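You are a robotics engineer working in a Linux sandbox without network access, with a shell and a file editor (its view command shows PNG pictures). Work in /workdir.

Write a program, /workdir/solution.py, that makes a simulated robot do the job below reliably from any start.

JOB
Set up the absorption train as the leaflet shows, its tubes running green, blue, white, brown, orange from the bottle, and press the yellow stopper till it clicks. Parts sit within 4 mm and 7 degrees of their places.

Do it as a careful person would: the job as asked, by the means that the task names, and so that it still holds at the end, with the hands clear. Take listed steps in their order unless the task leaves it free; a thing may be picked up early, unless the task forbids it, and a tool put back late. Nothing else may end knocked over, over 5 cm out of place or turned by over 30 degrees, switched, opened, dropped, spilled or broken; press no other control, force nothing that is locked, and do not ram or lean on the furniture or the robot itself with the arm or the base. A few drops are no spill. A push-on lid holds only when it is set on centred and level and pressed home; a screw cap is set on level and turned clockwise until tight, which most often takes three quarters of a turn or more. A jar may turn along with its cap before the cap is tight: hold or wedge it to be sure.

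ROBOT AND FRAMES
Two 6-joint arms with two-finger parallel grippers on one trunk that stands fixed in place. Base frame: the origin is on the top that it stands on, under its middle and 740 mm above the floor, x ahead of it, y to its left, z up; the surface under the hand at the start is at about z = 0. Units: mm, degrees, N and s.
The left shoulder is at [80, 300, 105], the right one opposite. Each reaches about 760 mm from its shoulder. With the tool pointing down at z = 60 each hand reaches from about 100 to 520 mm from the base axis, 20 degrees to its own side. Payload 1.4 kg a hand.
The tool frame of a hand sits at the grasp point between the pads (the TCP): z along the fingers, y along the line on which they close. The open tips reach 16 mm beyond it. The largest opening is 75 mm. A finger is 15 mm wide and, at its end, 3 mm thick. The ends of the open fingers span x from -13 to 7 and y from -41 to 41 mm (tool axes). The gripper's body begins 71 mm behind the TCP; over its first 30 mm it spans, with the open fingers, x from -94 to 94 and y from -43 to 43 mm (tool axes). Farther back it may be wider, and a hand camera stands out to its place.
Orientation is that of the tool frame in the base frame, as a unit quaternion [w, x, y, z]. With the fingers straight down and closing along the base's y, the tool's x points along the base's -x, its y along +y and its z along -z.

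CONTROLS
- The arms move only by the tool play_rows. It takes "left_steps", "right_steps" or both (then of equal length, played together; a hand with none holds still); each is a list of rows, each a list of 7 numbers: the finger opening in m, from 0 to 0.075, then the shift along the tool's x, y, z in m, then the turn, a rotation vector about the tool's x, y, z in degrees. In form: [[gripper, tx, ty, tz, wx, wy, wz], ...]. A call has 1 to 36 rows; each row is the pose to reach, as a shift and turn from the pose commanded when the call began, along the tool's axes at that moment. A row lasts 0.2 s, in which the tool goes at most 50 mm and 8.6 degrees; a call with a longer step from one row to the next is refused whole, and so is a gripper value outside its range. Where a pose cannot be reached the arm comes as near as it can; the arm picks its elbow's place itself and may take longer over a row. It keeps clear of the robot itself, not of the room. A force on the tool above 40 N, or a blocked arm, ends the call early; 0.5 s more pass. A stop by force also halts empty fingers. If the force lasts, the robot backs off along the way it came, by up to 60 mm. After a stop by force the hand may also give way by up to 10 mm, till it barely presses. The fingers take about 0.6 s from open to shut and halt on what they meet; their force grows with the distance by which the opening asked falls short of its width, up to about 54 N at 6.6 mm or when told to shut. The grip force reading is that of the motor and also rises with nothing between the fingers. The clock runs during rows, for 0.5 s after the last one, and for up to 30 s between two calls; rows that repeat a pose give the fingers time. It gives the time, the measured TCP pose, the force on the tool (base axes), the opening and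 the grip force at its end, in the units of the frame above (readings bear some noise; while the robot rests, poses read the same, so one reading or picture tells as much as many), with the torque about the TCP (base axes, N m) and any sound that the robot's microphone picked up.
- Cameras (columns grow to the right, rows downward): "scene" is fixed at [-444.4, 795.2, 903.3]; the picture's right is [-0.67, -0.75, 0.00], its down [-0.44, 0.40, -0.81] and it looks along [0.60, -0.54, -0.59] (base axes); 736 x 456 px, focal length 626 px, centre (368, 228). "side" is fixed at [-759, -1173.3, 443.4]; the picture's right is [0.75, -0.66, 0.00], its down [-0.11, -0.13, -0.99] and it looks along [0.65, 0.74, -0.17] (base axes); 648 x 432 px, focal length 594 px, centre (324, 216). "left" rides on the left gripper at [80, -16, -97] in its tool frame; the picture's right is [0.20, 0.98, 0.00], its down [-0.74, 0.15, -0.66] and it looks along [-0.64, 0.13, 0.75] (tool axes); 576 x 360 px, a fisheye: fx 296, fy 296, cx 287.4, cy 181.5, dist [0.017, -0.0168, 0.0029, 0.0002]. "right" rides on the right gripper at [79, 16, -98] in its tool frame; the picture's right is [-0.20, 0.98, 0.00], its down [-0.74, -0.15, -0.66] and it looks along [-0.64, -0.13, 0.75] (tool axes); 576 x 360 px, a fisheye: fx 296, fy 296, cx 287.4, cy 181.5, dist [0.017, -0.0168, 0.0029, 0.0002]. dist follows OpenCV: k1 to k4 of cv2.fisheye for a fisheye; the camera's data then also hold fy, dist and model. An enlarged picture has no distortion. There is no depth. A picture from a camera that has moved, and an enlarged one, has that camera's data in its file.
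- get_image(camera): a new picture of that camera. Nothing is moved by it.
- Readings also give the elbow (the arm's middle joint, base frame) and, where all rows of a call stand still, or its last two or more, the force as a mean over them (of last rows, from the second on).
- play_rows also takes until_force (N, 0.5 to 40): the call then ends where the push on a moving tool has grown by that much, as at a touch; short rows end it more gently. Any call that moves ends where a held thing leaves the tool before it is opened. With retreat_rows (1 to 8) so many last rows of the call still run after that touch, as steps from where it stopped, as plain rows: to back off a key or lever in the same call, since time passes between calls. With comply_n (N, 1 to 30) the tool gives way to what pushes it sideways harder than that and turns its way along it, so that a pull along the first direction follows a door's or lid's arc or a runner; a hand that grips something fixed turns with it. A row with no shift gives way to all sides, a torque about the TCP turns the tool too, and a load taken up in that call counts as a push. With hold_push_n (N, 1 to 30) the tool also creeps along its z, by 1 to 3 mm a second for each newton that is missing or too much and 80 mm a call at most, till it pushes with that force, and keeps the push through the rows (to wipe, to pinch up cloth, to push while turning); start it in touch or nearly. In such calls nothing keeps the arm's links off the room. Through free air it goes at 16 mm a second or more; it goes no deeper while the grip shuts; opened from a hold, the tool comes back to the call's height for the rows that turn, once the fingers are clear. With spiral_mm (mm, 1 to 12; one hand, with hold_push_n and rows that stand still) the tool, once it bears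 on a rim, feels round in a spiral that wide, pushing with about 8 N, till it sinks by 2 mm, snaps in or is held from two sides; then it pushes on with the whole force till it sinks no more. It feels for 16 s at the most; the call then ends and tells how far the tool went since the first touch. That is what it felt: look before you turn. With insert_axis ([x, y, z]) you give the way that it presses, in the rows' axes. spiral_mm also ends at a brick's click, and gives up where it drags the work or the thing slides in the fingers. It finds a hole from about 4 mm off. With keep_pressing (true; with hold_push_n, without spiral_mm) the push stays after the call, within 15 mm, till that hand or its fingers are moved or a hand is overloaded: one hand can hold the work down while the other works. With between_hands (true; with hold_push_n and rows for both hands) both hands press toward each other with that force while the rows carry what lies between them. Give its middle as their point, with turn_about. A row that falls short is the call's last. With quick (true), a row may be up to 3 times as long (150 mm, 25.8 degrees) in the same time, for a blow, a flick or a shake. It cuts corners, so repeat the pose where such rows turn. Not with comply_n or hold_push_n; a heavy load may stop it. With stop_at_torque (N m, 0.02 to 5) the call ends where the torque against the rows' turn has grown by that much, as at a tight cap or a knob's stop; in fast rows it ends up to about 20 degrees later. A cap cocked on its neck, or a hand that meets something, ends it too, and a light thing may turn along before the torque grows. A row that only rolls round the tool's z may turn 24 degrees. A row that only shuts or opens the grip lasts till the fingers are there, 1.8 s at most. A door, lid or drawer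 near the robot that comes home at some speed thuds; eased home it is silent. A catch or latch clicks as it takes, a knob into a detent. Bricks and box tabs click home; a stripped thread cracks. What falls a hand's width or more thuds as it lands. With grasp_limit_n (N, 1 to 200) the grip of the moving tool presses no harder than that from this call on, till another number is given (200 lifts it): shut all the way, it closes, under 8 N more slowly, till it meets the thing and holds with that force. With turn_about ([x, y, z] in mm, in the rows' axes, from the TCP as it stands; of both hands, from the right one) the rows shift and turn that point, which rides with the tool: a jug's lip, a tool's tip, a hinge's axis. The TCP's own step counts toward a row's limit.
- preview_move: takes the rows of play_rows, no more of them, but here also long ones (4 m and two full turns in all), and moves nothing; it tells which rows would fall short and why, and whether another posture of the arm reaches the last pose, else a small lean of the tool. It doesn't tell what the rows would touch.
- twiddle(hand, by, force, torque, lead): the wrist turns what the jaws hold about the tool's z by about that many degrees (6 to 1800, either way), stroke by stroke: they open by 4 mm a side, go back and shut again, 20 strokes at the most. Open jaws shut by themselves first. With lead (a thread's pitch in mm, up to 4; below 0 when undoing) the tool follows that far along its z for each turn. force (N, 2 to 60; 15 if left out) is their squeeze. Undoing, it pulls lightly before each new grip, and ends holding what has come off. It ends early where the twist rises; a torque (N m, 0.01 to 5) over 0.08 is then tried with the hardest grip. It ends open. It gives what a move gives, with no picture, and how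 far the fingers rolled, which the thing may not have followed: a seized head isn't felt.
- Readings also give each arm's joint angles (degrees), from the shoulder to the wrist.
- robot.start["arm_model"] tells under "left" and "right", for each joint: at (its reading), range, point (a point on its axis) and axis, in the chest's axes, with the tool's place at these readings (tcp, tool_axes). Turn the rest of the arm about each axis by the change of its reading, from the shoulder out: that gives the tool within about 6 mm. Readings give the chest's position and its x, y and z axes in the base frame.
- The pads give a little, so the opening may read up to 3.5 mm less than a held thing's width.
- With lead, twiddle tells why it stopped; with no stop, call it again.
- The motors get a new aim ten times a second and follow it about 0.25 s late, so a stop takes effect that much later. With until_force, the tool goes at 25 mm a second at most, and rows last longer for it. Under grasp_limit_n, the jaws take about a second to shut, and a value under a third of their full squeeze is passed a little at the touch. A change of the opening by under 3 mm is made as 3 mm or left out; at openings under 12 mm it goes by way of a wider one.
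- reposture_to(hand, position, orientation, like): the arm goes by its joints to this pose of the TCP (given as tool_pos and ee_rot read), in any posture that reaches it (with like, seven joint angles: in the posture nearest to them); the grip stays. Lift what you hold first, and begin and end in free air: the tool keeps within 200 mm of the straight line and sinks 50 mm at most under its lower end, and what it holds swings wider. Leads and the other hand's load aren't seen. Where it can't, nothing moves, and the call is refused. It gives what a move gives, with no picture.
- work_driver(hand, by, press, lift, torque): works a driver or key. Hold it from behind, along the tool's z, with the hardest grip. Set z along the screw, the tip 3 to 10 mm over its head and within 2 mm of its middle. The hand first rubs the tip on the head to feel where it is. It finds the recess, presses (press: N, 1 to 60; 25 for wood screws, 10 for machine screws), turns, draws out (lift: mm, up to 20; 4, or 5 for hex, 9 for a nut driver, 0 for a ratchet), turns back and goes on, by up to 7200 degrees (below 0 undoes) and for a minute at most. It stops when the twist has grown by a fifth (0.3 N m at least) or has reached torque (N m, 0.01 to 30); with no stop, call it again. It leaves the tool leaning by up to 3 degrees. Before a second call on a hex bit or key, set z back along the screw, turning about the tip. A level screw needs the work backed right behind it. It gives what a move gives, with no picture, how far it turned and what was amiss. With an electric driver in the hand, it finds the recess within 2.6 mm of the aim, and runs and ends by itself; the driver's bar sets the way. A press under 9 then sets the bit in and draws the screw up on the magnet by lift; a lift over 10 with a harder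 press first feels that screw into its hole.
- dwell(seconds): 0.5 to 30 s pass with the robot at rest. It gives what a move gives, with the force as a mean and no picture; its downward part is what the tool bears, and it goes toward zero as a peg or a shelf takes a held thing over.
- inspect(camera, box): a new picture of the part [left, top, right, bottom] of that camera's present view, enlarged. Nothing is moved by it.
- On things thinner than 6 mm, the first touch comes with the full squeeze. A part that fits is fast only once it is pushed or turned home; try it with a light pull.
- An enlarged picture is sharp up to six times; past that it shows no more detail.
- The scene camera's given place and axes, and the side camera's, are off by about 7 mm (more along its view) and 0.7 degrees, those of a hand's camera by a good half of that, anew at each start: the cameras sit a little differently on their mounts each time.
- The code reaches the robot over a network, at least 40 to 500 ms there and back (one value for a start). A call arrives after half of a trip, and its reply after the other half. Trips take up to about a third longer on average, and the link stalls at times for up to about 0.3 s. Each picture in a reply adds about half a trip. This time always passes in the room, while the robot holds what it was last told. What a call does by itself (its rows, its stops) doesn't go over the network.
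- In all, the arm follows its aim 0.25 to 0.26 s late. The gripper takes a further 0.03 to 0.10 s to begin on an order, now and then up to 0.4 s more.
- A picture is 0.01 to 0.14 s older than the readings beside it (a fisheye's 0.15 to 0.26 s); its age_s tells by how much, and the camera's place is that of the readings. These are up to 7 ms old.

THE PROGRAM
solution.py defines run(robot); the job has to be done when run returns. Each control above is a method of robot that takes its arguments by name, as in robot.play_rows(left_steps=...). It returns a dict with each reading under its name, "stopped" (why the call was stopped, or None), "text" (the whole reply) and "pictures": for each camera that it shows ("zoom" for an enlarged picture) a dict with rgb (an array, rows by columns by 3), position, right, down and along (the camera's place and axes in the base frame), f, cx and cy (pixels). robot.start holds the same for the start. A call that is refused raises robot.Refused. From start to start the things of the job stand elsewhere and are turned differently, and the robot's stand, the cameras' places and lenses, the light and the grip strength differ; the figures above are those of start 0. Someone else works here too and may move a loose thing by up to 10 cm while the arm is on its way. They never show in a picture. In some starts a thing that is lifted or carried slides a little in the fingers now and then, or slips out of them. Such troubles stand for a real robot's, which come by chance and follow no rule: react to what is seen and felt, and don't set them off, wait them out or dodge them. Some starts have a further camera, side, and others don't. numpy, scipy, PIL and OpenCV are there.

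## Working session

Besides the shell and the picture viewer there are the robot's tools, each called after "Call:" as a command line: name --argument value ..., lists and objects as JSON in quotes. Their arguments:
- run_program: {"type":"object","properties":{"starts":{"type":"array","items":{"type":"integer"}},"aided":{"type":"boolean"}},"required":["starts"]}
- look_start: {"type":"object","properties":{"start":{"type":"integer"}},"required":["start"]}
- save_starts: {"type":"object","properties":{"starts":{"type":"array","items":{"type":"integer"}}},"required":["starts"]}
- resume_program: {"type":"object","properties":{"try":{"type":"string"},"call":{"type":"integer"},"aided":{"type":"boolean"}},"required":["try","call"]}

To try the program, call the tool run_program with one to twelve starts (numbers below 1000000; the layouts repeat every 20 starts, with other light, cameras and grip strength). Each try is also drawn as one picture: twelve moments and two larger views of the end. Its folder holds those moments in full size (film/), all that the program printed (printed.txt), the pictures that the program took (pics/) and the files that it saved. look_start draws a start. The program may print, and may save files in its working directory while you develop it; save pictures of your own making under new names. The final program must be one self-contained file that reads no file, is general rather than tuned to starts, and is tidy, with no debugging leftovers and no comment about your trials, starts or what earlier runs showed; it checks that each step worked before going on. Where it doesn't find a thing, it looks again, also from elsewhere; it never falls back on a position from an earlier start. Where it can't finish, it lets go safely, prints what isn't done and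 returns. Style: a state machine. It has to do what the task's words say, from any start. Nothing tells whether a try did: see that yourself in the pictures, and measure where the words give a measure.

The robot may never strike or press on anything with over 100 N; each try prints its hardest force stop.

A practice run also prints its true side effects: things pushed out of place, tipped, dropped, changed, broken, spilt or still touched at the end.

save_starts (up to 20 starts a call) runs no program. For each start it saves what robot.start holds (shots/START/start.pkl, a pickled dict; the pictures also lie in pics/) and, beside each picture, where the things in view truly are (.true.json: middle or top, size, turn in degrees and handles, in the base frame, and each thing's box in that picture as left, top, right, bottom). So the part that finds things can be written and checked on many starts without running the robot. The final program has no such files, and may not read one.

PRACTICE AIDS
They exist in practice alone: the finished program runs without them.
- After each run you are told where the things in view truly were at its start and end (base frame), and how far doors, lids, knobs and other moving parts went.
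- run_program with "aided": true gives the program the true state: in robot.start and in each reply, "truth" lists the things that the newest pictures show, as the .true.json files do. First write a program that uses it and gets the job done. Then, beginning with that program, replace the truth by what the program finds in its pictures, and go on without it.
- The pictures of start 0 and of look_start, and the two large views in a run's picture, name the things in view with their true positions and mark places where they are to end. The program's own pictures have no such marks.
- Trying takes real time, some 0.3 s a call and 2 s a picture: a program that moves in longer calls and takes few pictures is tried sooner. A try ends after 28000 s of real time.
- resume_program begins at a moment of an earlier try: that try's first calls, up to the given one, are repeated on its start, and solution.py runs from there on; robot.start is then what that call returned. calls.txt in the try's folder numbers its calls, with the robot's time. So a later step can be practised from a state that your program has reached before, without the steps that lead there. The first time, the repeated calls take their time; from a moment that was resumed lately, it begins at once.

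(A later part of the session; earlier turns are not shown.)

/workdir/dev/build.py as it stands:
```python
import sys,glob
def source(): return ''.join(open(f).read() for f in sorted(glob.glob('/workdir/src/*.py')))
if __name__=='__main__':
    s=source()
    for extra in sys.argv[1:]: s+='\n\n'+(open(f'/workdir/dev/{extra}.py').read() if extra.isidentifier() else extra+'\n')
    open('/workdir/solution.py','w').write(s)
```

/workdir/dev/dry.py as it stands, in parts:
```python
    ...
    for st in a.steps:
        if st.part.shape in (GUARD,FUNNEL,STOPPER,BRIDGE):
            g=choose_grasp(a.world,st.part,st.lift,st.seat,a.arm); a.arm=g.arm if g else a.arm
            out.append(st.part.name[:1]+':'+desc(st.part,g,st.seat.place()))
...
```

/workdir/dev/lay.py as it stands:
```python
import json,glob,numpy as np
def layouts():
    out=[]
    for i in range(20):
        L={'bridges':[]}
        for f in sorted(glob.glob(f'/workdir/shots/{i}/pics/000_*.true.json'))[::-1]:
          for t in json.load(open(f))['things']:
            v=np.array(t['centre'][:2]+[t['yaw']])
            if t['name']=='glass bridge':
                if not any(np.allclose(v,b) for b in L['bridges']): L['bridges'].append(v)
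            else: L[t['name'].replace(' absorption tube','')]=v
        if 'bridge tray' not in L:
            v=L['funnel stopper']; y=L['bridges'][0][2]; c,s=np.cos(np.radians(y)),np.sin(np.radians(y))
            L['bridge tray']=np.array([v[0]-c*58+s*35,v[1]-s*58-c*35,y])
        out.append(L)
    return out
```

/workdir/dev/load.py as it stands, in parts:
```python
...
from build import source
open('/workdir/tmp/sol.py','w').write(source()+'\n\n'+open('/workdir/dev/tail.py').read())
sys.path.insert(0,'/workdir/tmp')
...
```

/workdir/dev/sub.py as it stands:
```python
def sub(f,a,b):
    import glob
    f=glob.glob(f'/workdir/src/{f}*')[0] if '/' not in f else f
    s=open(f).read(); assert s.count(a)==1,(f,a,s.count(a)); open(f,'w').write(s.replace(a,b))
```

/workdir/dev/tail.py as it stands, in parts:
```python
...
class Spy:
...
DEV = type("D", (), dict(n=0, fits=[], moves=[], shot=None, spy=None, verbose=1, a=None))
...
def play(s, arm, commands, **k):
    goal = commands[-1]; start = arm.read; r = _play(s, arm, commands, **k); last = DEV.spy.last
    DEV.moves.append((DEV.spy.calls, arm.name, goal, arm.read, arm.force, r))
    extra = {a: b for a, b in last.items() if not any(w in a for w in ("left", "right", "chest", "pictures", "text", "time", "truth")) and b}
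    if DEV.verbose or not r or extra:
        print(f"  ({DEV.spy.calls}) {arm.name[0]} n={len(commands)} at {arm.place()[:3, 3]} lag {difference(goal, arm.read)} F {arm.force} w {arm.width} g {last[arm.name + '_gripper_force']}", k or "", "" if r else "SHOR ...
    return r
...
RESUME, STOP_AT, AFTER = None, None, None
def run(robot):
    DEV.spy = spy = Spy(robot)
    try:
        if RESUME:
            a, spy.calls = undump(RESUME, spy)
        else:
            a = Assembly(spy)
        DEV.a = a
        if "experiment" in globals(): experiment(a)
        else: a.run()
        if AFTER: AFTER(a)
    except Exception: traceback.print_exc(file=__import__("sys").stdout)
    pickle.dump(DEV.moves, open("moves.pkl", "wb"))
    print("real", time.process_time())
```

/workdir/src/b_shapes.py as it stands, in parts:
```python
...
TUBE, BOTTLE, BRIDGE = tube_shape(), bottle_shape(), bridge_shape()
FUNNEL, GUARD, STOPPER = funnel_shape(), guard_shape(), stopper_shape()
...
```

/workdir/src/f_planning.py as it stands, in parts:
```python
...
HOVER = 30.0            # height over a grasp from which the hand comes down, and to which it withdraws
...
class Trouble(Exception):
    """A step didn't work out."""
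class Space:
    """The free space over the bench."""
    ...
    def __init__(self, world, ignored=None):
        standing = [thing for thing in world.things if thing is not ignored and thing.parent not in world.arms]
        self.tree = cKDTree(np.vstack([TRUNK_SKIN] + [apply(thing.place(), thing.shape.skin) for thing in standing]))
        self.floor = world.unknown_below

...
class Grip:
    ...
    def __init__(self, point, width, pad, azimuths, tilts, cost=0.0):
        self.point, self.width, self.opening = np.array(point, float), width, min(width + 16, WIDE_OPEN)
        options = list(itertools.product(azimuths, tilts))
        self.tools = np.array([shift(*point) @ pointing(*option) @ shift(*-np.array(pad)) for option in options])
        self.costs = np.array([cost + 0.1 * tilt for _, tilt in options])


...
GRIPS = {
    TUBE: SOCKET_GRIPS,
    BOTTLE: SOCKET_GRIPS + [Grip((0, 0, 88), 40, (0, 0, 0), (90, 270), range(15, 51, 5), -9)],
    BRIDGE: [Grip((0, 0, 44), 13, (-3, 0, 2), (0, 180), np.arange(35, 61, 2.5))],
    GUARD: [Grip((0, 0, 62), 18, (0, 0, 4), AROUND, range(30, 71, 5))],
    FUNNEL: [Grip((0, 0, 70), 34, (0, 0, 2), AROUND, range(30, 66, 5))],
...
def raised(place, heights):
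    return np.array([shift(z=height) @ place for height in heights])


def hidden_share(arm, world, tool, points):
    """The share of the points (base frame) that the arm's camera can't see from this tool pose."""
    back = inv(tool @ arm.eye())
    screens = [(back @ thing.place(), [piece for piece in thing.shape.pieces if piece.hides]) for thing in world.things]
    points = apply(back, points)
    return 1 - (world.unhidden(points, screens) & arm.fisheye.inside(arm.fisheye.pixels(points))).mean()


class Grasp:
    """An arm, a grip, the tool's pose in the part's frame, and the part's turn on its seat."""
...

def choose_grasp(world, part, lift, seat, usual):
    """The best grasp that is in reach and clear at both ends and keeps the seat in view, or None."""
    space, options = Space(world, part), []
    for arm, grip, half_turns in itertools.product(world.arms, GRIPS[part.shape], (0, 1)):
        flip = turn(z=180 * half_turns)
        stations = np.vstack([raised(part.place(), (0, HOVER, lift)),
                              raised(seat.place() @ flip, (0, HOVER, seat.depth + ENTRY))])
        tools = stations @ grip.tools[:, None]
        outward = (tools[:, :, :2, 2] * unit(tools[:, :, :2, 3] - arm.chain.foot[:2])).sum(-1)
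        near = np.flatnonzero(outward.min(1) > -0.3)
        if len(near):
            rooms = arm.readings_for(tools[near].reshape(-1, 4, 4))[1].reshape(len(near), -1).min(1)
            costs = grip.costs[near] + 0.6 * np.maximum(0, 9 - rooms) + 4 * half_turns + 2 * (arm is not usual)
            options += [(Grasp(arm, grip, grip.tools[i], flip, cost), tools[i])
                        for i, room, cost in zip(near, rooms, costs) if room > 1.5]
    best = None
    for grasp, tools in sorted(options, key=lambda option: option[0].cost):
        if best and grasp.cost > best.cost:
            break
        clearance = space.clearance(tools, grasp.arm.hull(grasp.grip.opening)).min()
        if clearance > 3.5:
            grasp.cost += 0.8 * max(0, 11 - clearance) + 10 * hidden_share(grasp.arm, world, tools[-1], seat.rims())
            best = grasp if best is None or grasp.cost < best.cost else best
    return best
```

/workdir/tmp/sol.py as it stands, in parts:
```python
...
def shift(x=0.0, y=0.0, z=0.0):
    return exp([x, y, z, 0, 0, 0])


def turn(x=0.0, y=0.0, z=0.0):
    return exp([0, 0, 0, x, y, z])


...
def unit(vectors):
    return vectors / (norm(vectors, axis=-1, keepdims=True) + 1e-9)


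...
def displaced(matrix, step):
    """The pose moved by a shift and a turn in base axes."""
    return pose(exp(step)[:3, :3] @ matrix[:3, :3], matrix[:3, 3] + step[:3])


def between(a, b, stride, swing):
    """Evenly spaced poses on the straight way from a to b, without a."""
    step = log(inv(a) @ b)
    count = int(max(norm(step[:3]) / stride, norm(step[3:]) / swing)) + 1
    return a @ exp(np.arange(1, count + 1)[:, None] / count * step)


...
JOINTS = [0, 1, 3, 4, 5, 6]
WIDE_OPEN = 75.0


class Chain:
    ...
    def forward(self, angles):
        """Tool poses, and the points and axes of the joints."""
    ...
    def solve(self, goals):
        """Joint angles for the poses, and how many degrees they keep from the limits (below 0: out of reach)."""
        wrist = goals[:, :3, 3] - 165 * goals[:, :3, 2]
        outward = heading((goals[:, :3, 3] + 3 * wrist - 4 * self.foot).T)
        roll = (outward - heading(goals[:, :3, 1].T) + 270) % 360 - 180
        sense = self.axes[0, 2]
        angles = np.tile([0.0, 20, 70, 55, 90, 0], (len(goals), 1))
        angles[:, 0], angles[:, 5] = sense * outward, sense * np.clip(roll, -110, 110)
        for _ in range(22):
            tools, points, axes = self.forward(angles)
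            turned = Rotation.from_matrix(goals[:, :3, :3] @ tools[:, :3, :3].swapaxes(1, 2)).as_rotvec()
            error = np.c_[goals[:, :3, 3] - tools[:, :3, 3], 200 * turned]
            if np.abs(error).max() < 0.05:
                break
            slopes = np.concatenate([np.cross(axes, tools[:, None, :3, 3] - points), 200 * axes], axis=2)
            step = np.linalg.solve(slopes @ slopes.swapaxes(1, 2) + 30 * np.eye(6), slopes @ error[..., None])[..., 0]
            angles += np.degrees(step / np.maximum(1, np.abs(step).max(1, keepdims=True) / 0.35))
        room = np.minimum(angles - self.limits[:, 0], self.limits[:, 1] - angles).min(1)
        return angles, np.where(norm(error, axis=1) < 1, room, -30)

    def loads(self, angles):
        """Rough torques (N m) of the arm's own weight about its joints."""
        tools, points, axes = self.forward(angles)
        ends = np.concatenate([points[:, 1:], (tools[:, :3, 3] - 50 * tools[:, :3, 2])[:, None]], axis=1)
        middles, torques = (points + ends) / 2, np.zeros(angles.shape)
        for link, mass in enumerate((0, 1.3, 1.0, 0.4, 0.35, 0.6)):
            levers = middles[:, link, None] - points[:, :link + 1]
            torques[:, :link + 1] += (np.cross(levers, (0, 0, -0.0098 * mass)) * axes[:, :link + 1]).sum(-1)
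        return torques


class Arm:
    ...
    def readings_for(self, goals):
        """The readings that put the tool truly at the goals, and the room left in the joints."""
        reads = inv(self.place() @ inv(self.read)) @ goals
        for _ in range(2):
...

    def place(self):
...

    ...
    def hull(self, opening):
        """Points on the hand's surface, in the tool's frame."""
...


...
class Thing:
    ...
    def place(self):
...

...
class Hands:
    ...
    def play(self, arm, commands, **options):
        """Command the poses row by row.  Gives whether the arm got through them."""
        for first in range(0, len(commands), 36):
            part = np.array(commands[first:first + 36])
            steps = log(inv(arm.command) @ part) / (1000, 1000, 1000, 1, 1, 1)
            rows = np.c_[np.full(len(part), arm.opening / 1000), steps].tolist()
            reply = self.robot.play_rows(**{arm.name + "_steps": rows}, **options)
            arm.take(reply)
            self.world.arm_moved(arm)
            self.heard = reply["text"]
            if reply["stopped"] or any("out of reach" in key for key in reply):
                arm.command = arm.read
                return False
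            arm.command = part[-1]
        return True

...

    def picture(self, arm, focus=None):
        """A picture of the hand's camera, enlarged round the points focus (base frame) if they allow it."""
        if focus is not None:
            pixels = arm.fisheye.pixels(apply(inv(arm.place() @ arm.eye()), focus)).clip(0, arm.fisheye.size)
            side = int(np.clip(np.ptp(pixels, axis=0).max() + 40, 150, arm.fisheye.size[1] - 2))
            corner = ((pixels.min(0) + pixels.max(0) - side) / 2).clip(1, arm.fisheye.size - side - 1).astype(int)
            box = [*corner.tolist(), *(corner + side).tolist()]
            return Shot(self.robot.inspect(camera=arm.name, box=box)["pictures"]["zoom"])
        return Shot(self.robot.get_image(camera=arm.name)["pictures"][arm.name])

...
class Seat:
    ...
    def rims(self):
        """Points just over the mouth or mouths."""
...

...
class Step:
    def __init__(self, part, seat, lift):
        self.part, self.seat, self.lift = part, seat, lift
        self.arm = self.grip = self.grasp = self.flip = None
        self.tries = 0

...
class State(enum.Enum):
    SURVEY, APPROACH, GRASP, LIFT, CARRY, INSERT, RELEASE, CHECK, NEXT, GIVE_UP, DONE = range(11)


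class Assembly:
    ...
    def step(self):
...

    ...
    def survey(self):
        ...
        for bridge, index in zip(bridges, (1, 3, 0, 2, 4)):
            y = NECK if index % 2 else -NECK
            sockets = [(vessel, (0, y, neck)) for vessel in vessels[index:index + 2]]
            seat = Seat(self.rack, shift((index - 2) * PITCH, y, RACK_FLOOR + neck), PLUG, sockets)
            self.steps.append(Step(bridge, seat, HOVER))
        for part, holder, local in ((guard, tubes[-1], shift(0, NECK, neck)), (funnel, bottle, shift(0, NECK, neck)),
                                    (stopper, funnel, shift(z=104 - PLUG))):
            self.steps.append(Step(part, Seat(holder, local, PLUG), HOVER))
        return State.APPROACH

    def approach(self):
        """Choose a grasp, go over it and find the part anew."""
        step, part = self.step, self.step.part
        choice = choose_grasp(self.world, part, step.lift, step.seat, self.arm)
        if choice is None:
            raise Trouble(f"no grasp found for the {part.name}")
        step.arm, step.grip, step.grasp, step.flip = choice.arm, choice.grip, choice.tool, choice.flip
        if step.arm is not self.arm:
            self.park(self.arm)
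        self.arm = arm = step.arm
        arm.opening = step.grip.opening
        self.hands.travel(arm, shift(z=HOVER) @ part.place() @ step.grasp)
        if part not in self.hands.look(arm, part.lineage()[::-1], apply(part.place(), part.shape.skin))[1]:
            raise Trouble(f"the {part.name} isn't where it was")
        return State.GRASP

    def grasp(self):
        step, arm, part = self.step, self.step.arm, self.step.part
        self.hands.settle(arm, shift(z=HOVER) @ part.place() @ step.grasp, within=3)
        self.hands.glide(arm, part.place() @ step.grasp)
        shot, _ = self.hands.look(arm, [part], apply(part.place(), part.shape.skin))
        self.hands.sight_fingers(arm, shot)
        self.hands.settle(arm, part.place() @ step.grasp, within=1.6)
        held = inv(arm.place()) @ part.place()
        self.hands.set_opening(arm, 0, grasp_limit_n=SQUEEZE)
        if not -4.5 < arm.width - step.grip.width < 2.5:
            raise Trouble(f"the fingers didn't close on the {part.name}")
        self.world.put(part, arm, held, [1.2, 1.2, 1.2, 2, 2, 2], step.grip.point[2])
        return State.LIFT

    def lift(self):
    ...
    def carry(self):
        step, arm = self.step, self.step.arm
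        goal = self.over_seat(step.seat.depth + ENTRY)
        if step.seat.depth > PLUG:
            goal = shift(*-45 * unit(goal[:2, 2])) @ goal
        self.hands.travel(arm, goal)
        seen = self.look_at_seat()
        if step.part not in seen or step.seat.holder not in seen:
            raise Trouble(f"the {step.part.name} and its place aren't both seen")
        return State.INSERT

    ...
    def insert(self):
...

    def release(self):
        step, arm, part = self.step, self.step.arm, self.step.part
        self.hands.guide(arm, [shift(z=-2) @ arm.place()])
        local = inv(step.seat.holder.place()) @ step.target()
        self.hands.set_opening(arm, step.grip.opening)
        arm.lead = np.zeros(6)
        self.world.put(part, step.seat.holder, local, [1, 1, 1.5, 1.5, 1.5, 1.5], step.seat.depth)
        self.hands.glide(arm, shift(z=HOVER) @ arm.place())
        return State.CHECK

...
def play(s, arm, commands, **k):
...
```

```bash
cd /workdir; python3 - <<'E'
import sys; sys.path.insert(0,'dev')
from sub import sub
sub('d_','''WIDE_OPEN = 75.0
''','''STIFFNESS = np.array([80, 80, 80, 10, 10, 10])      # N m per radian that a joint is held back
WIDE_OPEN = 75.0
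''')
sub('d_','''    def loads(self, angles):''','''    def bearing(self, angles, force):
        """The joint angles to command for a tool that is held up at these angles to bear down with the force."""
        tools, points, axes = self.forward(angles)
        torques = np.cross(axes, tools[:, None, :3, 3] - points)[..., 2] * -force / 1000
        return angles + np.degrees(torques / STIFFNESS)

    def loads(self, angles):''')
sub('g_','self.heard = reply["text"]','self.heard = reply.get("heard", "")')
sub('g_','''    def picture(self''','''    def press(self, arm):
        """Bear straight down, harder and harder, till something snaps home.  Gives whether it did."""
        start, trim = arm.read, np.zeros(6)
        angles = arm.chain.solve(start[None])[0]
        for force in range(6, HARDEST_PRESS + 1, 2):
            command = arm.chain.forward(arm.chain.bearing(angles, force) + trim)[0][0]
            through = self.play(arm, list(between(arm.command, command, 10, 3)) + [command])
            snapped = "snap" in self.heard or "click" in self.heard
            if snapped or not through:
                break
            upright = displaced(start, np.r_[0, 0, arm.read[2, 3] - start[2, 3], 0, 0, 0])
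            solved = arm.chain.solve(np.array([upright, arm.read]))[0]
            trim += 0.6 * (solved[0] - solved[1])
        self.play(arm, between(arm.command, shift(z=-5) @ start, 10, 3))
        return snapped

    def picture(self''')
sub('f_','''ENTRY = ''','''HARDEST_PRESS = 32
ENTRY = ''')
s=open('src/f_planning.py').read()
i=s.index('def choose_grasp')
s=s[:i]+'''def give(arm, reads):
    """How far the command must run ahead of the tool for the hardest press; endless if the joints don't allow it."""
    angles = arm.chain.bearing(arm.chain.solve(reads)[0], HARDEST_PRESS)
    distance = norm((arm.chain.forward(angles)[0] - reads)[:, :3, 3], axis=1)
    return np.where(arm.chain.room(angles) > 0, distance, np.inf)


def choose_grasp(world, part, lift, seat, usual, pressing=False):
    """The best grasp that is in reach and clear at both ends and keeps the seat in view, or None."""
    space, options = Space(world, part), []
    for arm, grip, half_turns in itertools.product(world.arms, GRIPS[part.shape], (0, 1)[:1 + (part.shape is BRIDGE)]):
        flip = turn(z=180 * half_turns)
        stations = raised(part.place(), (0, HOVER, lift))
        if not pressing:
            stations = np.vstack([stations, raised(seat.place() @ flip, (0, HOVER, seat.depth + ENTRY))])
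        tools = stations @ grip.tools[:, None]
        outward = (tools[:, :, :2, 2] * unit(tools[:, :, :2, 3] - arm.chain.foot[:2])).sum(-1)
        near = np.flatnonzero(outward.min(1) > -0.3)
        if len(near):
            reads, rooms = arm.readings_for(tools[near].reshape(-1, 4, 4))
            rooms = rooms.reshape(len(near), -1).min(1)
            costs = grip.costs[near] + 0.6 * np.maximum(0, 9 - rooms) + 4 * half_turns + 2 * (arm is not usual)
            if pressing:
                costs += 0.1 * give(arm, reads[::len(stations)])
            options += [(Grasp(arm, grip, grip.tools[i], flip, cost), tools[i])
                        for i, room, cost in zip(near, rooms, costs) if room > 1.5 and cost < np.inf]
    best = None
    for grasp, tools in sorted(options, key=lambda option: option[0].cost):
        if best and grasp.cost > best.cost:
            break
        clearance = space.clearance(tools, grasp.arm.hull(grasp.grip.opening)).min()
        if clearance > 3.5:
            grasp.cost += 0.8 * max(0, 11 - clearance)
            grasp.cost += 0 if pressing else 10 * hidden_share(grasp.arm, world, tools[-1], seat.rims())
            best = grasp if best is None or grasp.cost < best.cost else best
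    return best


'''
open('src/f_planning.py','w').write(s)
sub('d_','''        room = np.minimum(angles - self.limits[:, 0], self.limits[:, 1] - angles).min(1)
        return angles, np.where(norm(error, axis=1) < 1, room, -30)
''','''        return angles, np.where(norm(error, axis=1) < 1, self.room(angles), -30)

    def room(self, angles):
        return np.minimum(angles - self.limits[:, 0], self.limits[:, 1] - angles).min(1)
''')
sub('h_','''    def __init__(self, part, seat, lift):
        self.part, self.seat, self.lift = part, seat, lift''','''    def __init__(self, part, seat, lift, pressing=False):
        self.part, self.seat, self.lift, self.pressing = part, seat, lift, pressing''')
sub('h_','SURVEY, APPROACH, GRASP, LIFT, CARRY, INSERT, RELEASE, CHECK, NEXT, GIVE_UP, DONE = range(11)','SURVEY, APPROACH, GRASP, LIFT, CARRY, INSERT, PRESS, RELEASE, CHECK, NEXT, GIVE_UP, DONE = range(12)')
sub('h_','''        return State.APPROACH

    def approach''','''        self.steps.append(Step(stopper, self.steps[-1].seat, 0, pressing=True))
        return State.APPROACH

    def approach''')
sub('h_','step.seat, self.arm)','step.seat, self.arm, step.pressing)')
sub('h_','''        return State.LIFT
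''','''        return State.PRESS if step.pressing else State.LIFT
''')
sub('h_','''    def release(self):''','''    def press(self):
        if not self.hands.press(self.step.arm):
            raise Trouble("the stopper didn't click")
        return State.RELEASE

    def release(self):''')
sub('h_','''        if step.part not in seen or step.seat.holder not in seen:''','''        if step.part not in seen or len(seen) < 2:''')
sub('/workdir/dev/dry.py','a.arm); a.arm','a.arm,st.pressing); a.arm')
sub('/workdir/dev/dry.py',"if st.part.shape in (GUARD,FUNNEL,STOPPER,BRIDGE):","if st.part.shape in (FUNNEL,STOPPER,BOTTLE) or st.part.name in('green tube','orange tube'):")
E
python3 dev/dry.py; python3 dev/build.py tail "DEV.verbose=1"
```

```text
 0 b:l   2> -2 t15 c-5 | g:l -50>-54 t25 c 2 | o:l -43>-47 t25 c 2 | f:l -75>-77 t50 c 9 | s:r  60> 58 t55 c 8 | s:l  -9> -9 t33 c16
 1 b:l   1> -4 t15 c-5 | g:l -52>-56 t25 c 2 | o:l -44>-49 t25 c 2 | f:l -43>-49 t45 c 9 | s:r  62> 56 t55 c 8 | s:l -34>-34 t33 c16
 2 b:l  -3> -2 t15 c-5 | g:l  -3> -2 t25 c 2 | o:l -40>-39 t25 c 2 | f:r  68> 66 t45 c 9 | s:r  60> 58 t53 c 6 | s:l -39>-39 t35 c17
 3 b:l  -4> -3 t15 c-5 | g:l  -4> -3 t25 c 2 | o:l -34>-33 t25 c 2 | f:l -75>-78 t45 c 8 | s:l -60>-63 t53 c 6 | s:l -18>-18 t38 c16
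 4 b:l   2>  0 t15 c-5 | g:l -50>-52 t25 c 2 | o:l -43>-45 t25 c 2 | f:r  60> 60 t40 c 6 | s:r  60> 60 t48 c 5 | s:l -60>-60 t45 c18
 5 b:l   0> -2 t15 c-5 | g:l -60>-62 t25 c 2 | o:l -45>-47 t30 c 3 | f:r  53> 50 t35 c 6 | s:r  60> 58 t43 c 5 | s:l -54>-54 t38 c17
 6 b:l   2> -4 t15 c-5 | g:l   2> -4 t25 c 2 | o:l -28>-34 t25 c 2 | f:l -60>-64 t35 c 4 | s:l -45>-49 t43 c 5 | s:l  18> 18 t50 c16
 7 b:l  -2> -6 t15 c-5 | g:l  -2> -6 t25 c 2 | o:l -24>-29 t25 c 2 | f:l -37>-43 t30 c 3 | s:l -22>-29 t40 c 5 | s:l  32> 32 t50 c16
 8 b:l   2>  4 t25 c-4 | g:l -66>-64 t25 c 2 | o:l -58>-56 t30 c 7 | f:r  45> 49 t30 c 5 | s:r  60> 64 t35 c 4 | s:r  72> 72 t35 c17
 9 b:l   0> -1 t15 c-5 | g:l   0> -1 t25 c 2 | o:l -22>-24 t25 c 2 | f:l -54>-54 t35 c 4 | s:l -39>-38 t40 c 5 | s:l -16>-16 t35 c15
10 b:l   3>  4 t15 c-5 | g:l -50>-49 t25 c 2 | o:l -50>-49 t25 c 3 | f:r  60> 64 t45 c10 | s:r  60> 64 t53 c 6 | s:l -41>-41 t35 c16
11 b:l   0>  4 t15 c-5 | g:l   0>  4 t30 c 3 | o:l -22>-19 t25 c 2 | f:l -37>-33 t30 c 3 | s:l -22>-19 t40 c 5 | s:l -33>-33 t60 c17
12 b:l   1>  0 t15 c-5 | g:l   1>  0 t25 c 2 | o:l -29>-30 t25 c 2 | f:l -68>-68 t40 c 4 | s:l -52>-52 t48 c 5 | s:l -22>-22 t35 c15
13 b:l   0>  2 t15 c-5 | g:l -52>-50 t25 c 2 | o:l -37>-35 t30 c 3 | f:r  68> 70 t45 c 9 | s:r  60> 62 t50 c 6 | s:l -35>-35 t33 c16
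14 b:l   3> -2 t15 c-5 | g:l -50>-54 t25 c 2 | o:l -42>-47 t25 c 2 | f:l -75>-77 t50 c10 | s:r  60> 58 t55 c 8 | s:l -25>-25 t33 c16
15 b:l   2>  6 t15 c-5 | g:l -50>-46 t25 c 2 | o:l -43>-39 t25 c 3 | f:r  68> 74 t45 c10 | s:r  60> 66 t53 c 6 | s:l -39>-39 t35 c16
16 b:l  -1> -2 t15 c-5 | g:l  -1> -2 t25 c 2 | o:l -24>-24 t25 c 2 | f:l -45>-47 t35 c 4 | s:l -30>-32 t40 c 5 | s:l  13> 13 t38 c16
17 b:l  -3>  4 t15 c-5 | g:l -55>-49 t25 c 2 | o:l -48>-41 t30 c 3 | f:r  53> 56 t35 c 6 | s:r  60> 64 t40 c 5 | s:l -33>-33 t35 c17
18 b:l   0>  0 t15 c-5 | g:l -52>-52 t25 c 2 | o:l -45>-45 t25 c 2 | f:r  68> 68 t45 c 9 | s:r  60> 60 t53 c 6 | s:l  -7> -7 t35 c16
19 b:l  -1>  1 t15 c-5 | g:l  -1>  1 t25 c 2 | o:l -38>-36 t25 c 2 | f:l -36>-36 t45 c 7 | s:l -59>-59 t53 c 6 | s:l -14>-14 t35 c15
```

```bash
cd /workdir; python3 - <<'E'
import sys; sys.path.insert(0,'dev')
from sub import sub
sub('/workdir/dev/tail.py','''def run(robot):
    DEV.spy = spy = Spy(robot)
''','''import builtins
def print(*a, file=None, **k):
    if DEV.spy is None: return builtins.print(*a, **k)
    with open("log.txt", "a") as f: builtins.print(*a, file=f)
    line = " ".join(map(str, a))
    if LOUD or line[:1].isalpha() and "placed" not in line: builtins.print(f"[{DEV.spy.calls}]", line[:200])
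LOUD = False
def run(robot):
    DEV.spy = spy = Spy(robot)
''')
sub('/workdir/dev/tail.py','''traceback.print_exc(file=__import__("sys").stdout)''','''builtins.print(traceback.format_exc()[-700:])''')
sub('/workdir/dev/tail.py','''if not any(w in a for w in ("left", "right", "chest", "pictures", "text", "time", "truth")) and b}''','''if not any(w in a for w in ("left", "right", "chest", "pictures", "text", "time", "truth", "so far")) and b}
    if extra: builtins.print(f"[{DEV.spy.calls}]", DEV.a.state.name, str(extra)[:150])''')
E
python3 dev/build.py tail
```

```text
(no output)
```

Call:
run_program --starts '[1,2,3,4,5,6,7,8]'

```text
start 1: the program ran to its end; ended at 73 s after 51 calls; force stops 0; side effects: none; picture: runs/021_start1/film.png
truly, at the start (base frame, mm): absorption rack middle [318.0, 67.0, 41.0], turned -94.0 degrees; two-necked bottle middle [283.0, 376.0, 64.0], turned -89.0 degrees; green absorption tube middle [404.0, 332.0, 63.0], turned -89.0 degrees; blue absorption tube middle [403.0, 470.0, 63.0], turned -89.0 degrees; white absorption tube middle [405.0, 286.0, 63.0], turned -89.0 degrees; brown absorption tube middle [403.0, 423.0, 63.0], turned -89.0 degrees; orange absorption tube middle [404.0, 378.0, 63.0], turned -89.0 degrees; glass bridge middle [264.0, -199.0, 30.0], turned -88.0 degrees; glass bridge middle [268.0, -315.0, 30.0], turned -88.0 degrees; glass bridge middle [324.0, -198.0, 30.0], turned -88.0 degrees; glass bridge middle [328.0, -313.0, 30.0], turned -88.0 degrees; glass bridge middle [384.0, -196.0, 30.0], turned -88.0 degrees; guard tube middle [447.0, -302.0, 49.0], turned -88.0 degrees; dropping funnel middle [444.0, -202.0, 57.0], turned -88.0 degrees; funnel stopper middle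 [388.0, -312.0, 21.0], turned 92.0 degrees; bridge tray middle [351.0, -255.0, 9.0], turned -88.0 degrees
truly, at the end (base frame, mm): absorption rack middle [318.0, 67.0, 41.0], turned -94.0 degrees; two-necked bottle middle [323.0, 192.0, 107.0], turned -94.0 degrees; green absorption tube middle [404.0, 332.0, 63.0], turned -89.0 degrees; blue absorption tube middle [403.0, 470.0, 63.0], turned -89.0 degrees; white absorption tube middle [405.0, 286.0, 63.0], turned -89.0 degrees; brown absorption tube middle [403.0, 423.0, 63.0], turned -89.0 degrees; orange absorption tube middle [404.0, 378.0, 63.0], turned -89.0 degrees; glass bridge middle [264.0, -199.0, 30.0], turned -88.0 degrees; glass bridge middle [268.0, -315.0, 30.0], turned -88.0 degrees; glass bridge middle [324.0, -198.0, 30.0], turned -88.0 degrees; glass bridge middle [328.0, -313.0, 30.0], turned -88.0 degrees; glass bridge middle [384.0, -196.0, 30.0], turned -88.0 degrees; guard tube middle [447.0, -302.0, 49.0], turned -88.0 degrees; dropping funnel middle [444.0, -202.0, 57.0], turned -88.0 degrees; funnel stopper middle [388.0, -312.0, 21.0], turned 92.0 degrees; absorption tube tray middle [353.0, 377.0, 27.0], turned -89.0 degrees
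[51] check: the bottle isn't on its seat
[51] Not done: bottle, green tube, blue tube, white tube, brown tube, orange tube, bridge, bridge, bridge, bridge, bridge, guard tube, funnel, stopper, stopper
[51] real 9.115074098

start 2: the program ran to its end; ended at 76 s after 50 calls; force stops 0; side effects: none; picture: runs/021_start2/film.png
truly, at the start (base frame, mm): absorption rack middle [298.0, 64.0, 41.0], turned -92.0 degrees; two-necked bottle middle [281.0, 399.0, 64.0], turned -93.0 degrees; green absorption tube middle [400.0, 348.0, 63.0], turned -93.0 degrees; blue absorption tube middle [407.0, 485.0, 63.0], turned -93.0 degrees; white absorption tube middle [398.0, 302.0, 63.0], turned -93.0 degrees; brown absorption tube middle [405.0, 439.0, 63.0], turned -93.0 degrees; orange absorption tube middle [402.0, 393.0, 63.0], turned -93.0 degrees; glass bridge middle [270.0, -202.0, 30.0], turned -90.0 degrees; glass bridge middle [270.0, -318.0, 30.0], turned -90.0 degrees; glass bridge middle [330.0, -202.0, 30.0], turned -90.0 degrees; glass bridge middle [330.0, -318.0, 30.0], turned -90.0 degrees; glass bridge middle [390.0, -202.0, 30.0], turned -90.0 degrees; guard tube middle [450.0, -310.0, 49.0], turned -90.0 degrees; dropping funnel middle [450.0, -210.0, 57.0], turned -90.0 degrees; funnel stopper middle [390.0, -318.0, 21.0], turned 90.0 degrees; bridge tray middle [355.0, -260.0, 9.0], turned -90.0 degrees
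truly, at the end (base frame, mm): absorption rack middle [298.0, 64.0, 41.0], turned -92.0 degrees; two-necked bottle middle [299.0, 189.0, 108.0], turned -92.0 degrees; green absorption tube middle [400.0, 348.0, 63.0], turned -93.0 degrees; blue absorption tube middle [407.0, 485.0, 63.0], turned -93.0 degrees; white absorption tube middle [398.0, 302.0, 63.0], turned -93.0 degrees; brown absorption tube middle [405.0, 439.0, 63.0], turned -93.0 degrees; orange absorption tube middle [402.0, 393.0, 63.0], turned -93.0 degrees; glass bridge middle [270.0, -202.0, 30.0], turned -90.0 degrees; glass bridge middle [270.0, -318.0, 30.0], turned -90.0 degrees; glass bridge middle [330.0, -202.0, 30.0], turned -90.0 degrees; glass bridge middle [330.0, -318.0, 30.0], turned -90.0 degrees; glass bridge middle [390.0, -202.0, 30.0], turned -90.0 degrees; guard tube middle [450.0, -310.0, 49.0], turned -90.0 degrees; dropping funnel middle [450.0, -210.0, 57.0], turned -90.0 degrees; funnel stopper middle [390.0, -318.0, 21.0], turned 90.0 degrees; absorption tube tray middle [351.0, 396.0, 27.0], turned -93.0 degrees
[50] check: the bottle isn't on its seat
[50] Not done: bottle, green tube, blue tube, white tube, brown tube, orange tube, bridge, bridge, bridge, bridge, bridge, guard tube, funnel, stopper, stopper
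[50] real 9.314175968

start 3: the program ran to its end; ended at 294 s after 179 calls; force stops 0; side effects: at bridge1 is still touched; picture: runs/021_start3/film.png
truly, at the start (base frame, mm): absorption rack middle [269.0, 64.0, 41.0], turned -93.0 degrees; two-necked bottle middle [223.0, 401.0, 64.0], turned -94.0 degrees; green absorption tube middle [340.0, 346.0, 63.0], turned -94.0 degrees; blue absorption tube middle [350.0, 484.0, 63.0], turned -94.0 degrees; white absorption tube middle [337.0, 302.0, 63.0], turned -94.0 degrees; brown absorption tube middle [347.0, 437.0, 63.0], turned -94.0 degrees; orange absorption tube middle [343.0, 392.0, 63.0], turned -94.0 degrees; glass bridge middle [220.0, -202.0, 30.0], turned -90.0 degrees; glass bridge middle [220.0, -318.0, 30.0], turned -90.0 degrees; glass bridge middle [280.0, -202.0, 30.0], turned -90.0 degrees; glass bridge middle [280.0, -318.0, 30.0], turned -90.0 degrees; glass bridge middle [340.0, -202.0, 30.0], turned -90.0 degrees; guard tube middle [400.0, -310.0, 49.0], turned -90.0 degrees; dropping funnel middle [400.0, -210.0, 57.0], turned -90.0 degrees; funnel stopper middle [340.0, -318.0, 21.0], turned 90.0 degrees; bridge tray middle [305.0, -260.0, 9.0], turned -90.0 degrees
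truly, at the end (base frame, mm): absorption rack middle [269.0, 64.0, 41.0], turned -93.0 degrees; two-necked bottle middle [275.0, 189.0, 77.0], turned -93.0 degrees; green absorption tube middle [272.0, 139.0, 76.0], turned -93.0 degrees; blue absorption tube middle [270.0, 89.0, 76.0], turned -93.0 degrees; white absorption tube middle [268.0, 39.0, 76.0], turned -93.0 degrees; brown absorption tube middle [264.0, -11.0, 76.0], turned -93.0 degrees; orange absorption tube middle [262.0, -61.0, 76.0], turned -92.0 degrees; glass bridge middle [220.0, -202.0, 30.0], turned -90.0 degrees; glass bridge middle [290.0, 109.0, 163.0], turned 87.0 degrees; glass bridge middle [280.0, -202.0, 30.0], turned -90.0 degrees; glass bridge middle [280.0, -318.0, 30.0], turned -90.0 degrees; glass bridge middle [340.0, -202.0, 30.0], turned -90.0 degrees; guard tube middle [400.0, -310.0, 49.0], turned -90.0 degrees; dropping funnel middle [400.0, -210.0, 57.0], turned -90.0 degrees; funnel stopper middle [340.0, -318.0, 21.0], turned 90.0 degrees; absorption tube tray middle [292.0, 396.0, 27.0], turned -94.0 degrees
[179] insert: the bridge doesn't go in
[179] Not done: bridge, bridge, bridge, bridge, bridge, guard tube, funnel, stopper, stopper
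[179] real 33.522527998

start 4: the program ran to its end; ended at 132 s after 83 calls; force stops 0; side effects: at blue is still touched; picture: runs/021_start4/film.png
truly, at the start (base frame, mm): absorption rack middle [264.0, 55.0, 41.0], turned -90.0 degrees; two-necked bottle middle [222.0, 375.0, 64.0], turned -88.0 degrees; green absorption tube middle [344.0, 333.0, 63.0], turned -88.0 degrees; blue absorption tube middle [341.0, 471.0, 63.0], turned -88.0 degrees; white absorption tube middle [345.0, 287.0, 63.0], turned -88.0 degrees; brown absorption tube middle [342.0, 424.0, 63.0], turned -88.0 degrees; orange absorption tube middle [343.0, 378.0, 63.0], turned -88.0 degrees; glass bridge middle [220.0, -202.0, 30.0], turned -90.0 degrees; glass bridge middle [220.0, -318.0, 30.0], turned -90.0 degrees; glass bridge middle [280.0, -202.0, 30.0], turned -90.0 degrees; glass bridge middle [280.0, -318.0, 30.0], turned -90.0 degrees; glass bridge middle [340.0, -202.0, 30.0], turned -90.0 degrees; guard tube middle [400.0, -310.0, 49.0], turned -90.0 degrees; dropping funnel middle [400.0, -210.0, 57.0], turned -90.0 degrees; funnel stopper middle [340.0, -318.0, 21.0], turned 90.0 degrees; bridge tray middle [305.0, -260.0, 9.0], turned -90.0 degrees
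truly, at the end (base frame, mm): absorption rack middle [264.0, 55.0, 41.0], turned -90.0 degrees; two-necked bottle middle [263.0, 180.0, 77.0], turned -90.0 degrees; green absorption tube middle [263.0, 131.0, 76.0], turned -89.0 degrees; blue absorption tube middle [341.0, 471.0, 125.0], turned -89.0 degrees; white absorption tube middle [345.0, 287.0, 63.0], turned -88.0 degrees; brown absorption tube middle [342.0, 424.0, 63.0], turned -88.0 degrees; orange absorption tube middle [343.0, 378.0, 63.0], turned -88.0 degrees; glass bridge middle [220.0, -202.0, 30.0], turned -90.0 degrees; glass bridge middle [220.0, -318.0, 30.0], turned -90.0 degrees; glass bridge middle [280.0, -202.0, 30.0], turned -90.0 degrees; glass bridge middle [280.0, -318.0, 30.0], turned -90.0 degrees; glass bridge middle [340.0, -202.0, 30.0], turned -90.0 degrees; guard tube middle [400.0, -310.0, 49.0], turned -90.0 degrees; dropping funnel middle [400.0, -210.0, 57.0], turned -90.0 degrees; funnel stopper middle [340.0, -318.0, 21.0], turned 90.0 degrees; absorption tube tray middle [292.0, 377.0, 27.0], turned -88.0 degrees
[83] carry: no clear way for the left arm
[83] Not done: blue tube, white tube, brown tube, orange tube, bridge, bridge, bridge, bridge, bridge, guard tube, funnel, stopper, stopper
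[83] real 20.420020685

start 5: the program ran to its end; ended at 187 s after 131 calls; force stops 0; side effects: at brown is still touched; picture: runs/021_start5/film.png
truly, at the start (base frame, mm): absorption rack middle [252.0, 16.0, 41.0], turned -92.0 degrees; two-necked bottle middle [231.0, 332.0, 64.0], turned -90.0 degrees; green absorption tube middle [352.0, 286.0, 63.0], turned -90.0 degrees; blue absorption tube middle [353.0, 424.0, 63.0], turned -90.0 degrees; white absorption tube middle [352.0, 240.0, 63.0], turned -90.0 degrees; brown absorption tube middle [353.0, 377.0, 63.0], turned -90.0 degrees; orange absorption tube middle [352.0, 332.0, 63.0], turned -90.0 degrees; glass bridge middle [220.0, -252.0, 30.0], turned -90.0 degrees; glass bridge middle [220.0, -368.0, 30.0], turned -90.0 degrees; glass bridge middle [280.0, -252.0, 30.0], turned -90.0 degrees; glass bridge middle [280.0, -368.0, 30.0], turned -90.0 degrees; glass bridge middle [340.0, -252.0, 30.0], turned -90.0 degrees; guard tube middle [400.0, -360.0, 49.0], turned -90.0 degrees; dropping funnel middle [400.0, -260.0, 57.0], turned -90.0 degrees; funnel stopper middle [340.0, -368.0, 21.0], turned 90.0 degrees; absorption tube tray middle [301.0, 332.0, 27.0], turned -90.0 degrees
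truly, at the end (base frame, mm): absorption rack middle [252.0, 16.0, 41.0], turned -92.0 degrees; two-necked bottle middle [257.0, 140.0, 77.0], turned -93.0 degrees; green absorption tube middle [254.0, 91.0, 76.0], turned -93.0 degrees; blue absorption tube middle [253.0, 41.0, 76.0], turned -92.0 degrees; white absorption tube middle [250.0, -9.0, 76.0], turned -93.0 degrees; brown absorption tube middle [352.0, 377.0, 125.0], turned -91.0 degrees; orange absorption tube middle [352.0, 332.0, 63.0], turned -90.0 degrees; glass bridge middle [220.0, -252.0, 30.0], turned -90.0 degrees; glass bridge middle [220.0, -368.0, 30.0], turned -90.0 degrees; glass bridge middle [280.0, -252.0, 30.0], turned -90.0 degrees; glass bridge middle [280.0, -368.0, 30.0], turned -90.0 degrees; glass bridge middle [340.0, -252.0, 30.0], turned -90.0 degrees; guard tube middle [400.0, -360.0, 49.0], turned -90.0 degrees; dropping funnel middle [400.0, -260.0, 57.0], turned -90.0 degrees; funnel stopper middle [340.0, -368.0, 21.0], turned 90.0 degrees; absorption tube tray middle [301.0, 332.0, 27.0], turned -90.0 degrees
[131] carry: no clear way for the left arm
[131] Not done: brown tube, orange tube, bridge, bridge, bridge, bridge, bridge, guard tube, funnel, stopper, stopper
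[131] real 31.367220768

start 6: the program ran to its end; ended at 34 s after 17 calls; force stops 0; side effects: none; picture: runs/021_start6/film.png
truly, at the start (base frame, mm): absorption rack middle [263.0, 101.0, 41.0], turned -94.0 degrees; two-necked bottle middle [239.0, 433.0, 64.0], turned -88.0 degrees; green absorption tube middle [361.0, 390.0, 63.0], turned -88.0 degrees; blue absorption tube middle [357.0, 528.0, 63.0], turned -88.0 degrees; white absorption tube middle [363.0, 344.0, 63.0], turned -88.0 degrees; brown absorption tube middle [359.0, 482.0, 63.0], turned -88.0 degrees; orange absorption tube middle [360.0, 436.0, 63.0], turned -88.0 degrees; glass bridge middle [220.0, -152.0, 30.0], turned -90.0 degrees; glass bridge middle [220.0, -268.0, 30.0], turned -90.0 degrees; glass bridge middle [280.0, -152.0, 30.0], turned -90.0 degrees; glass bridge middle [280.0, -268.0, 30.0], turned -90.0 degrees; glass bridge middle [340.0, -152.0, 30.0], turned -90.0 degrees; guard tube middle [400.0, -260.0, 49.0], turned -90.0 degrees; dropping funnel middle [400.0, -160.0, 57.0], turned -90.0 degrees; funnel stopper middle [340.0, -268.0, 21.0], turned 90.0 degrees; bridge tray middle [305.0, -210.0, 9.0], turned -90.0 degrees
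truly, at the end (base frame, mm): absorption rack middle [263.0, 101.0, 41.0], turned -94.0 degrees; two-necked bottle middle [239.0, 433.0, 64.0], turned -88.0 degrees; green absorption tube middle [361.0, 390.0, 63.0], turned -88.0 degrees; blue absorption tube middle [357.0, 528.0, 63.0], turned -88.0 degrees; white absorption tube middle [363.0, 344.0, 63.0], turned -88.0 degrees; brown absorption tube middle [359.0, 482.0, 63.0], turned -88.0 degrees; orange absorption tube middle [360.0, 436.0, 63.0], turned -88.0 degrees; glass bridge middle [220.0, -152.0, 30.0], turned -90.0 degrees; glass bridge middle [220.0, -268.0, 30.0], turned -90.0 degrees; glass bridge middle [280.0, -152.0, 30.0], turned -90.0 degrees; glass bridge middle [280.0, -268.0, 30.0], turned -90.0 degrees; glass bridge middle [340.0, -152.0, 30.0], turned -90.0 degrees; guard tube middle [400.0, -260.0, 49.0], turned -90.0 degrees; dropping funnel middle [400.0, -160.0, 57.0], turned -90.0 degrees; funnel stopper middle [340.0, -268.0, 21.0], turned 90.0 degrees; absorption tube tray middle [309.0, 435.0, 27.0], turned -88.0 degrees
[17] survey: the tray wasn't found
[17] Not done: 
[17] real 5.120879868

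start 7: the program ran to its end; ended at 72 s after 44 calls; force stops 0; side effects: at bottle is still touched; picture: runs/021_start7/film.png
truly, at the start (base frame, mm): absorption rack middle [268.0, 158.0, 41.0], turned -96.0 degrees; two-necked bottle middle [222.0, 478.0, 64.0], turned -92.0 degrees; green absorption tube middle [342.0, 429.0, 63.0], turned -92.0 degrees; blue absorption tube middle [345.0, 566.0, 63.0], turned -92.0 degrees; white absorption tube middle [340.0, 383.0, 63.0], turned -92.0 degrees; brown absorption tube middle [344.0, 520.0, 63.0], turned -92.0 degrees; orange absorption tube middle [343.0, 474.0, 63.0], turned -92.0 degrees; glass bridge middle [220.0, -102.0, 30.0], turned -90.0 degrees; glass bridge middle [220.0, -218.0, 30.0], turned -90.0 degrees; glass bridge middle [280.0, -102.0, 30.0], turned -90.0 degrees; glass bridge middle [280.0, -218.0, 30.0], turned -90.0 degrees; glass bridge middle [340.0, -102.0, 30.0], turned -90.0 degrees; guard tube middle [400.0, -210.0, 49.0], turned -90.0 degrees; dropping funnel middle [400.0, -110.0, 57.0], turned -90.0 degrees; funnel stopper middle [340.0, -218.0, 21.0], turned 90.0 degrees; bridge tray middle [305.0, -160.0, 9.0], turned -90.0 degrees
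truly, at the end (base frame, mm): absorption rack middle [268.0, 158.0, 41.0], turned -96.0 degrees; two-necked bottle middle [281.0, 283.0, 141.0], turned -96.0 degrees; green absorption tube middle [342.0, 429.0, 63.0], turned -92.0 degrees; blue absorption tube middle [345.0, 566.0, 63.0], turned -92.0 degrees; white absorption tube middle [340.0, 383.0, 63.0], turned -92.0 degrees; brown absorption tube middle [344.0, 520.0, 63.0], turned -92.0 degrees; orange absorption tube middle [343.0, 474.0, 63.0], turned -92.0 degrees; glass bridge middle [220.0, -102.0, 30.0], turned -90.0 degrees; glass bridge middle [220.0, -218.0, 30.0], turned -90.0 degrees; glass bridge middle [280.0, -102.0, 30.0], turned -90.0 degrees; glass bridge middle [280.0, -218.0, 30.0], turned -90.0 degrees; glass bridge middle [340.0, -102.0, 30.0], turned -90.0 degrees; guard tube middle [400.0, -210.0, 49.0], turned -90.0 degrees; dropping funnel middle [400.0, -110.0, 57.0], turned -90.0 degrees; funnel stopper middle [340.0, -218.0, 21.0], turned 90.0 degrees; absorption tube tray middle [292.0, 476.0, 27.0], turned -92.0 degrees
[44] insert: the bottle doesn't go in
[44] Not done: bottle, green tube, blue tube, white tube, brown tube, orange tube, bridge, bridge, bridge, bridge, bridge, guard tube, funnel, stopper, stopper
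[44] real 8.28532305

start 8: the program ran to its end; ended at 19 s after 10 calls; force stops 0; side effects: none; picture: runs/021_start8/film.png
truly, at the start (base frame, mm): absorption rack middle [213.0, -35.0, 41.0], turned -86.0 degrees; two-necked bottle middle [186.0, 289.0, 64.0], turned -91.0 degrees; green absorption tube middle [305.0, 240.0, 63.0], turned -89.0 degrees; blue absorption tube middle [301.0, 378.0, 63.0], turned -88.0 degrees; white absorption tube middle [307.0, 194.0, 63.0], turned -88.0 degrees; brown absorption tube middle [303.0, 332.0, 63.0], turned -88.0 degrees; orange absorption tube middle [302.0, 286.0, 63.0], turned -88.0 degrees; glass bridge middle [170.0, -302.0, 30.0], turned -90.0 degrees; glass bridge middle [170.0, -418.0, 30.0], turned -90.0 degrees; glass bridge middle [230.0, -302.0, 30.0], turned -90.0 degrees; glass bridge middle [230.0, -418.0, 30.0], turned -90.0 degrees; glass bridge middle [290.0, -302.0, 30.0], turned -90.0 degrees; guard tube middle [350.0, -410.0, 49.0], turned -90.0 degrees; dropping funnel middle [350.0, -310.0, 57.0], turned -90.0 degrees; funnel stopper middle [290.0, -418.0, 21.0], turned 90.0 degrees; absorption tube tray middle [253.0, 285.0, 27.0], turned -88.0 degrees
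truly, at the end (base frame, mm): absorption rack middle [213.0, -35.0, 41.0], turned -86.0 degrees; two-necked bottle middle [186.0, 289.0, 64.0], turned -91.0 degrees; green absorption tube middle [305.0, 240.0, 63.0], turned -89.0 degrees; blue absorption tube middle [301.0, 378.0, 63.0], turned -88.0 degrees; white absorption tube middle [307.0, 194.0, 63.0], turned -88.0 degrees; brown absorption tube middle [303.0, 332.0, 63.0], turned -88.0 degrees; orange absorption tube middle [302.0, 286.0, 63.0], turned -88.0 degrees; glass bridge middle [170.0, -302.0, 30.0], turned -90.0 degrees; glass bridge middle [170.0, -418.0, 30.0], turned -90.0 degrees; glass bridge middle [230.0, -302.0, 30.0], turned -90.0 degrees; glass bridge middle [230.0, -418.0, 30.0], turned -90.0 degrees; glass bridge middle [290.0, -302.0, 30.0], turned -90.0 degrees; guard tube middle [350.0, -410.0, 49.0], turned -90.0 degrees; dropping funnel middle [350.0, -310.0, 57.0], turned -90.0 degrees; funnel stopper middle [290.0, -418.0, 21.0], turned 90.0 degrees; absorption tube tray middle [253.0, 285.0, 27.0], turned -88.0 degrees
[10] survey: the bottle wasn't found
[10] Not done: 
[10] real 5.025025349
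```

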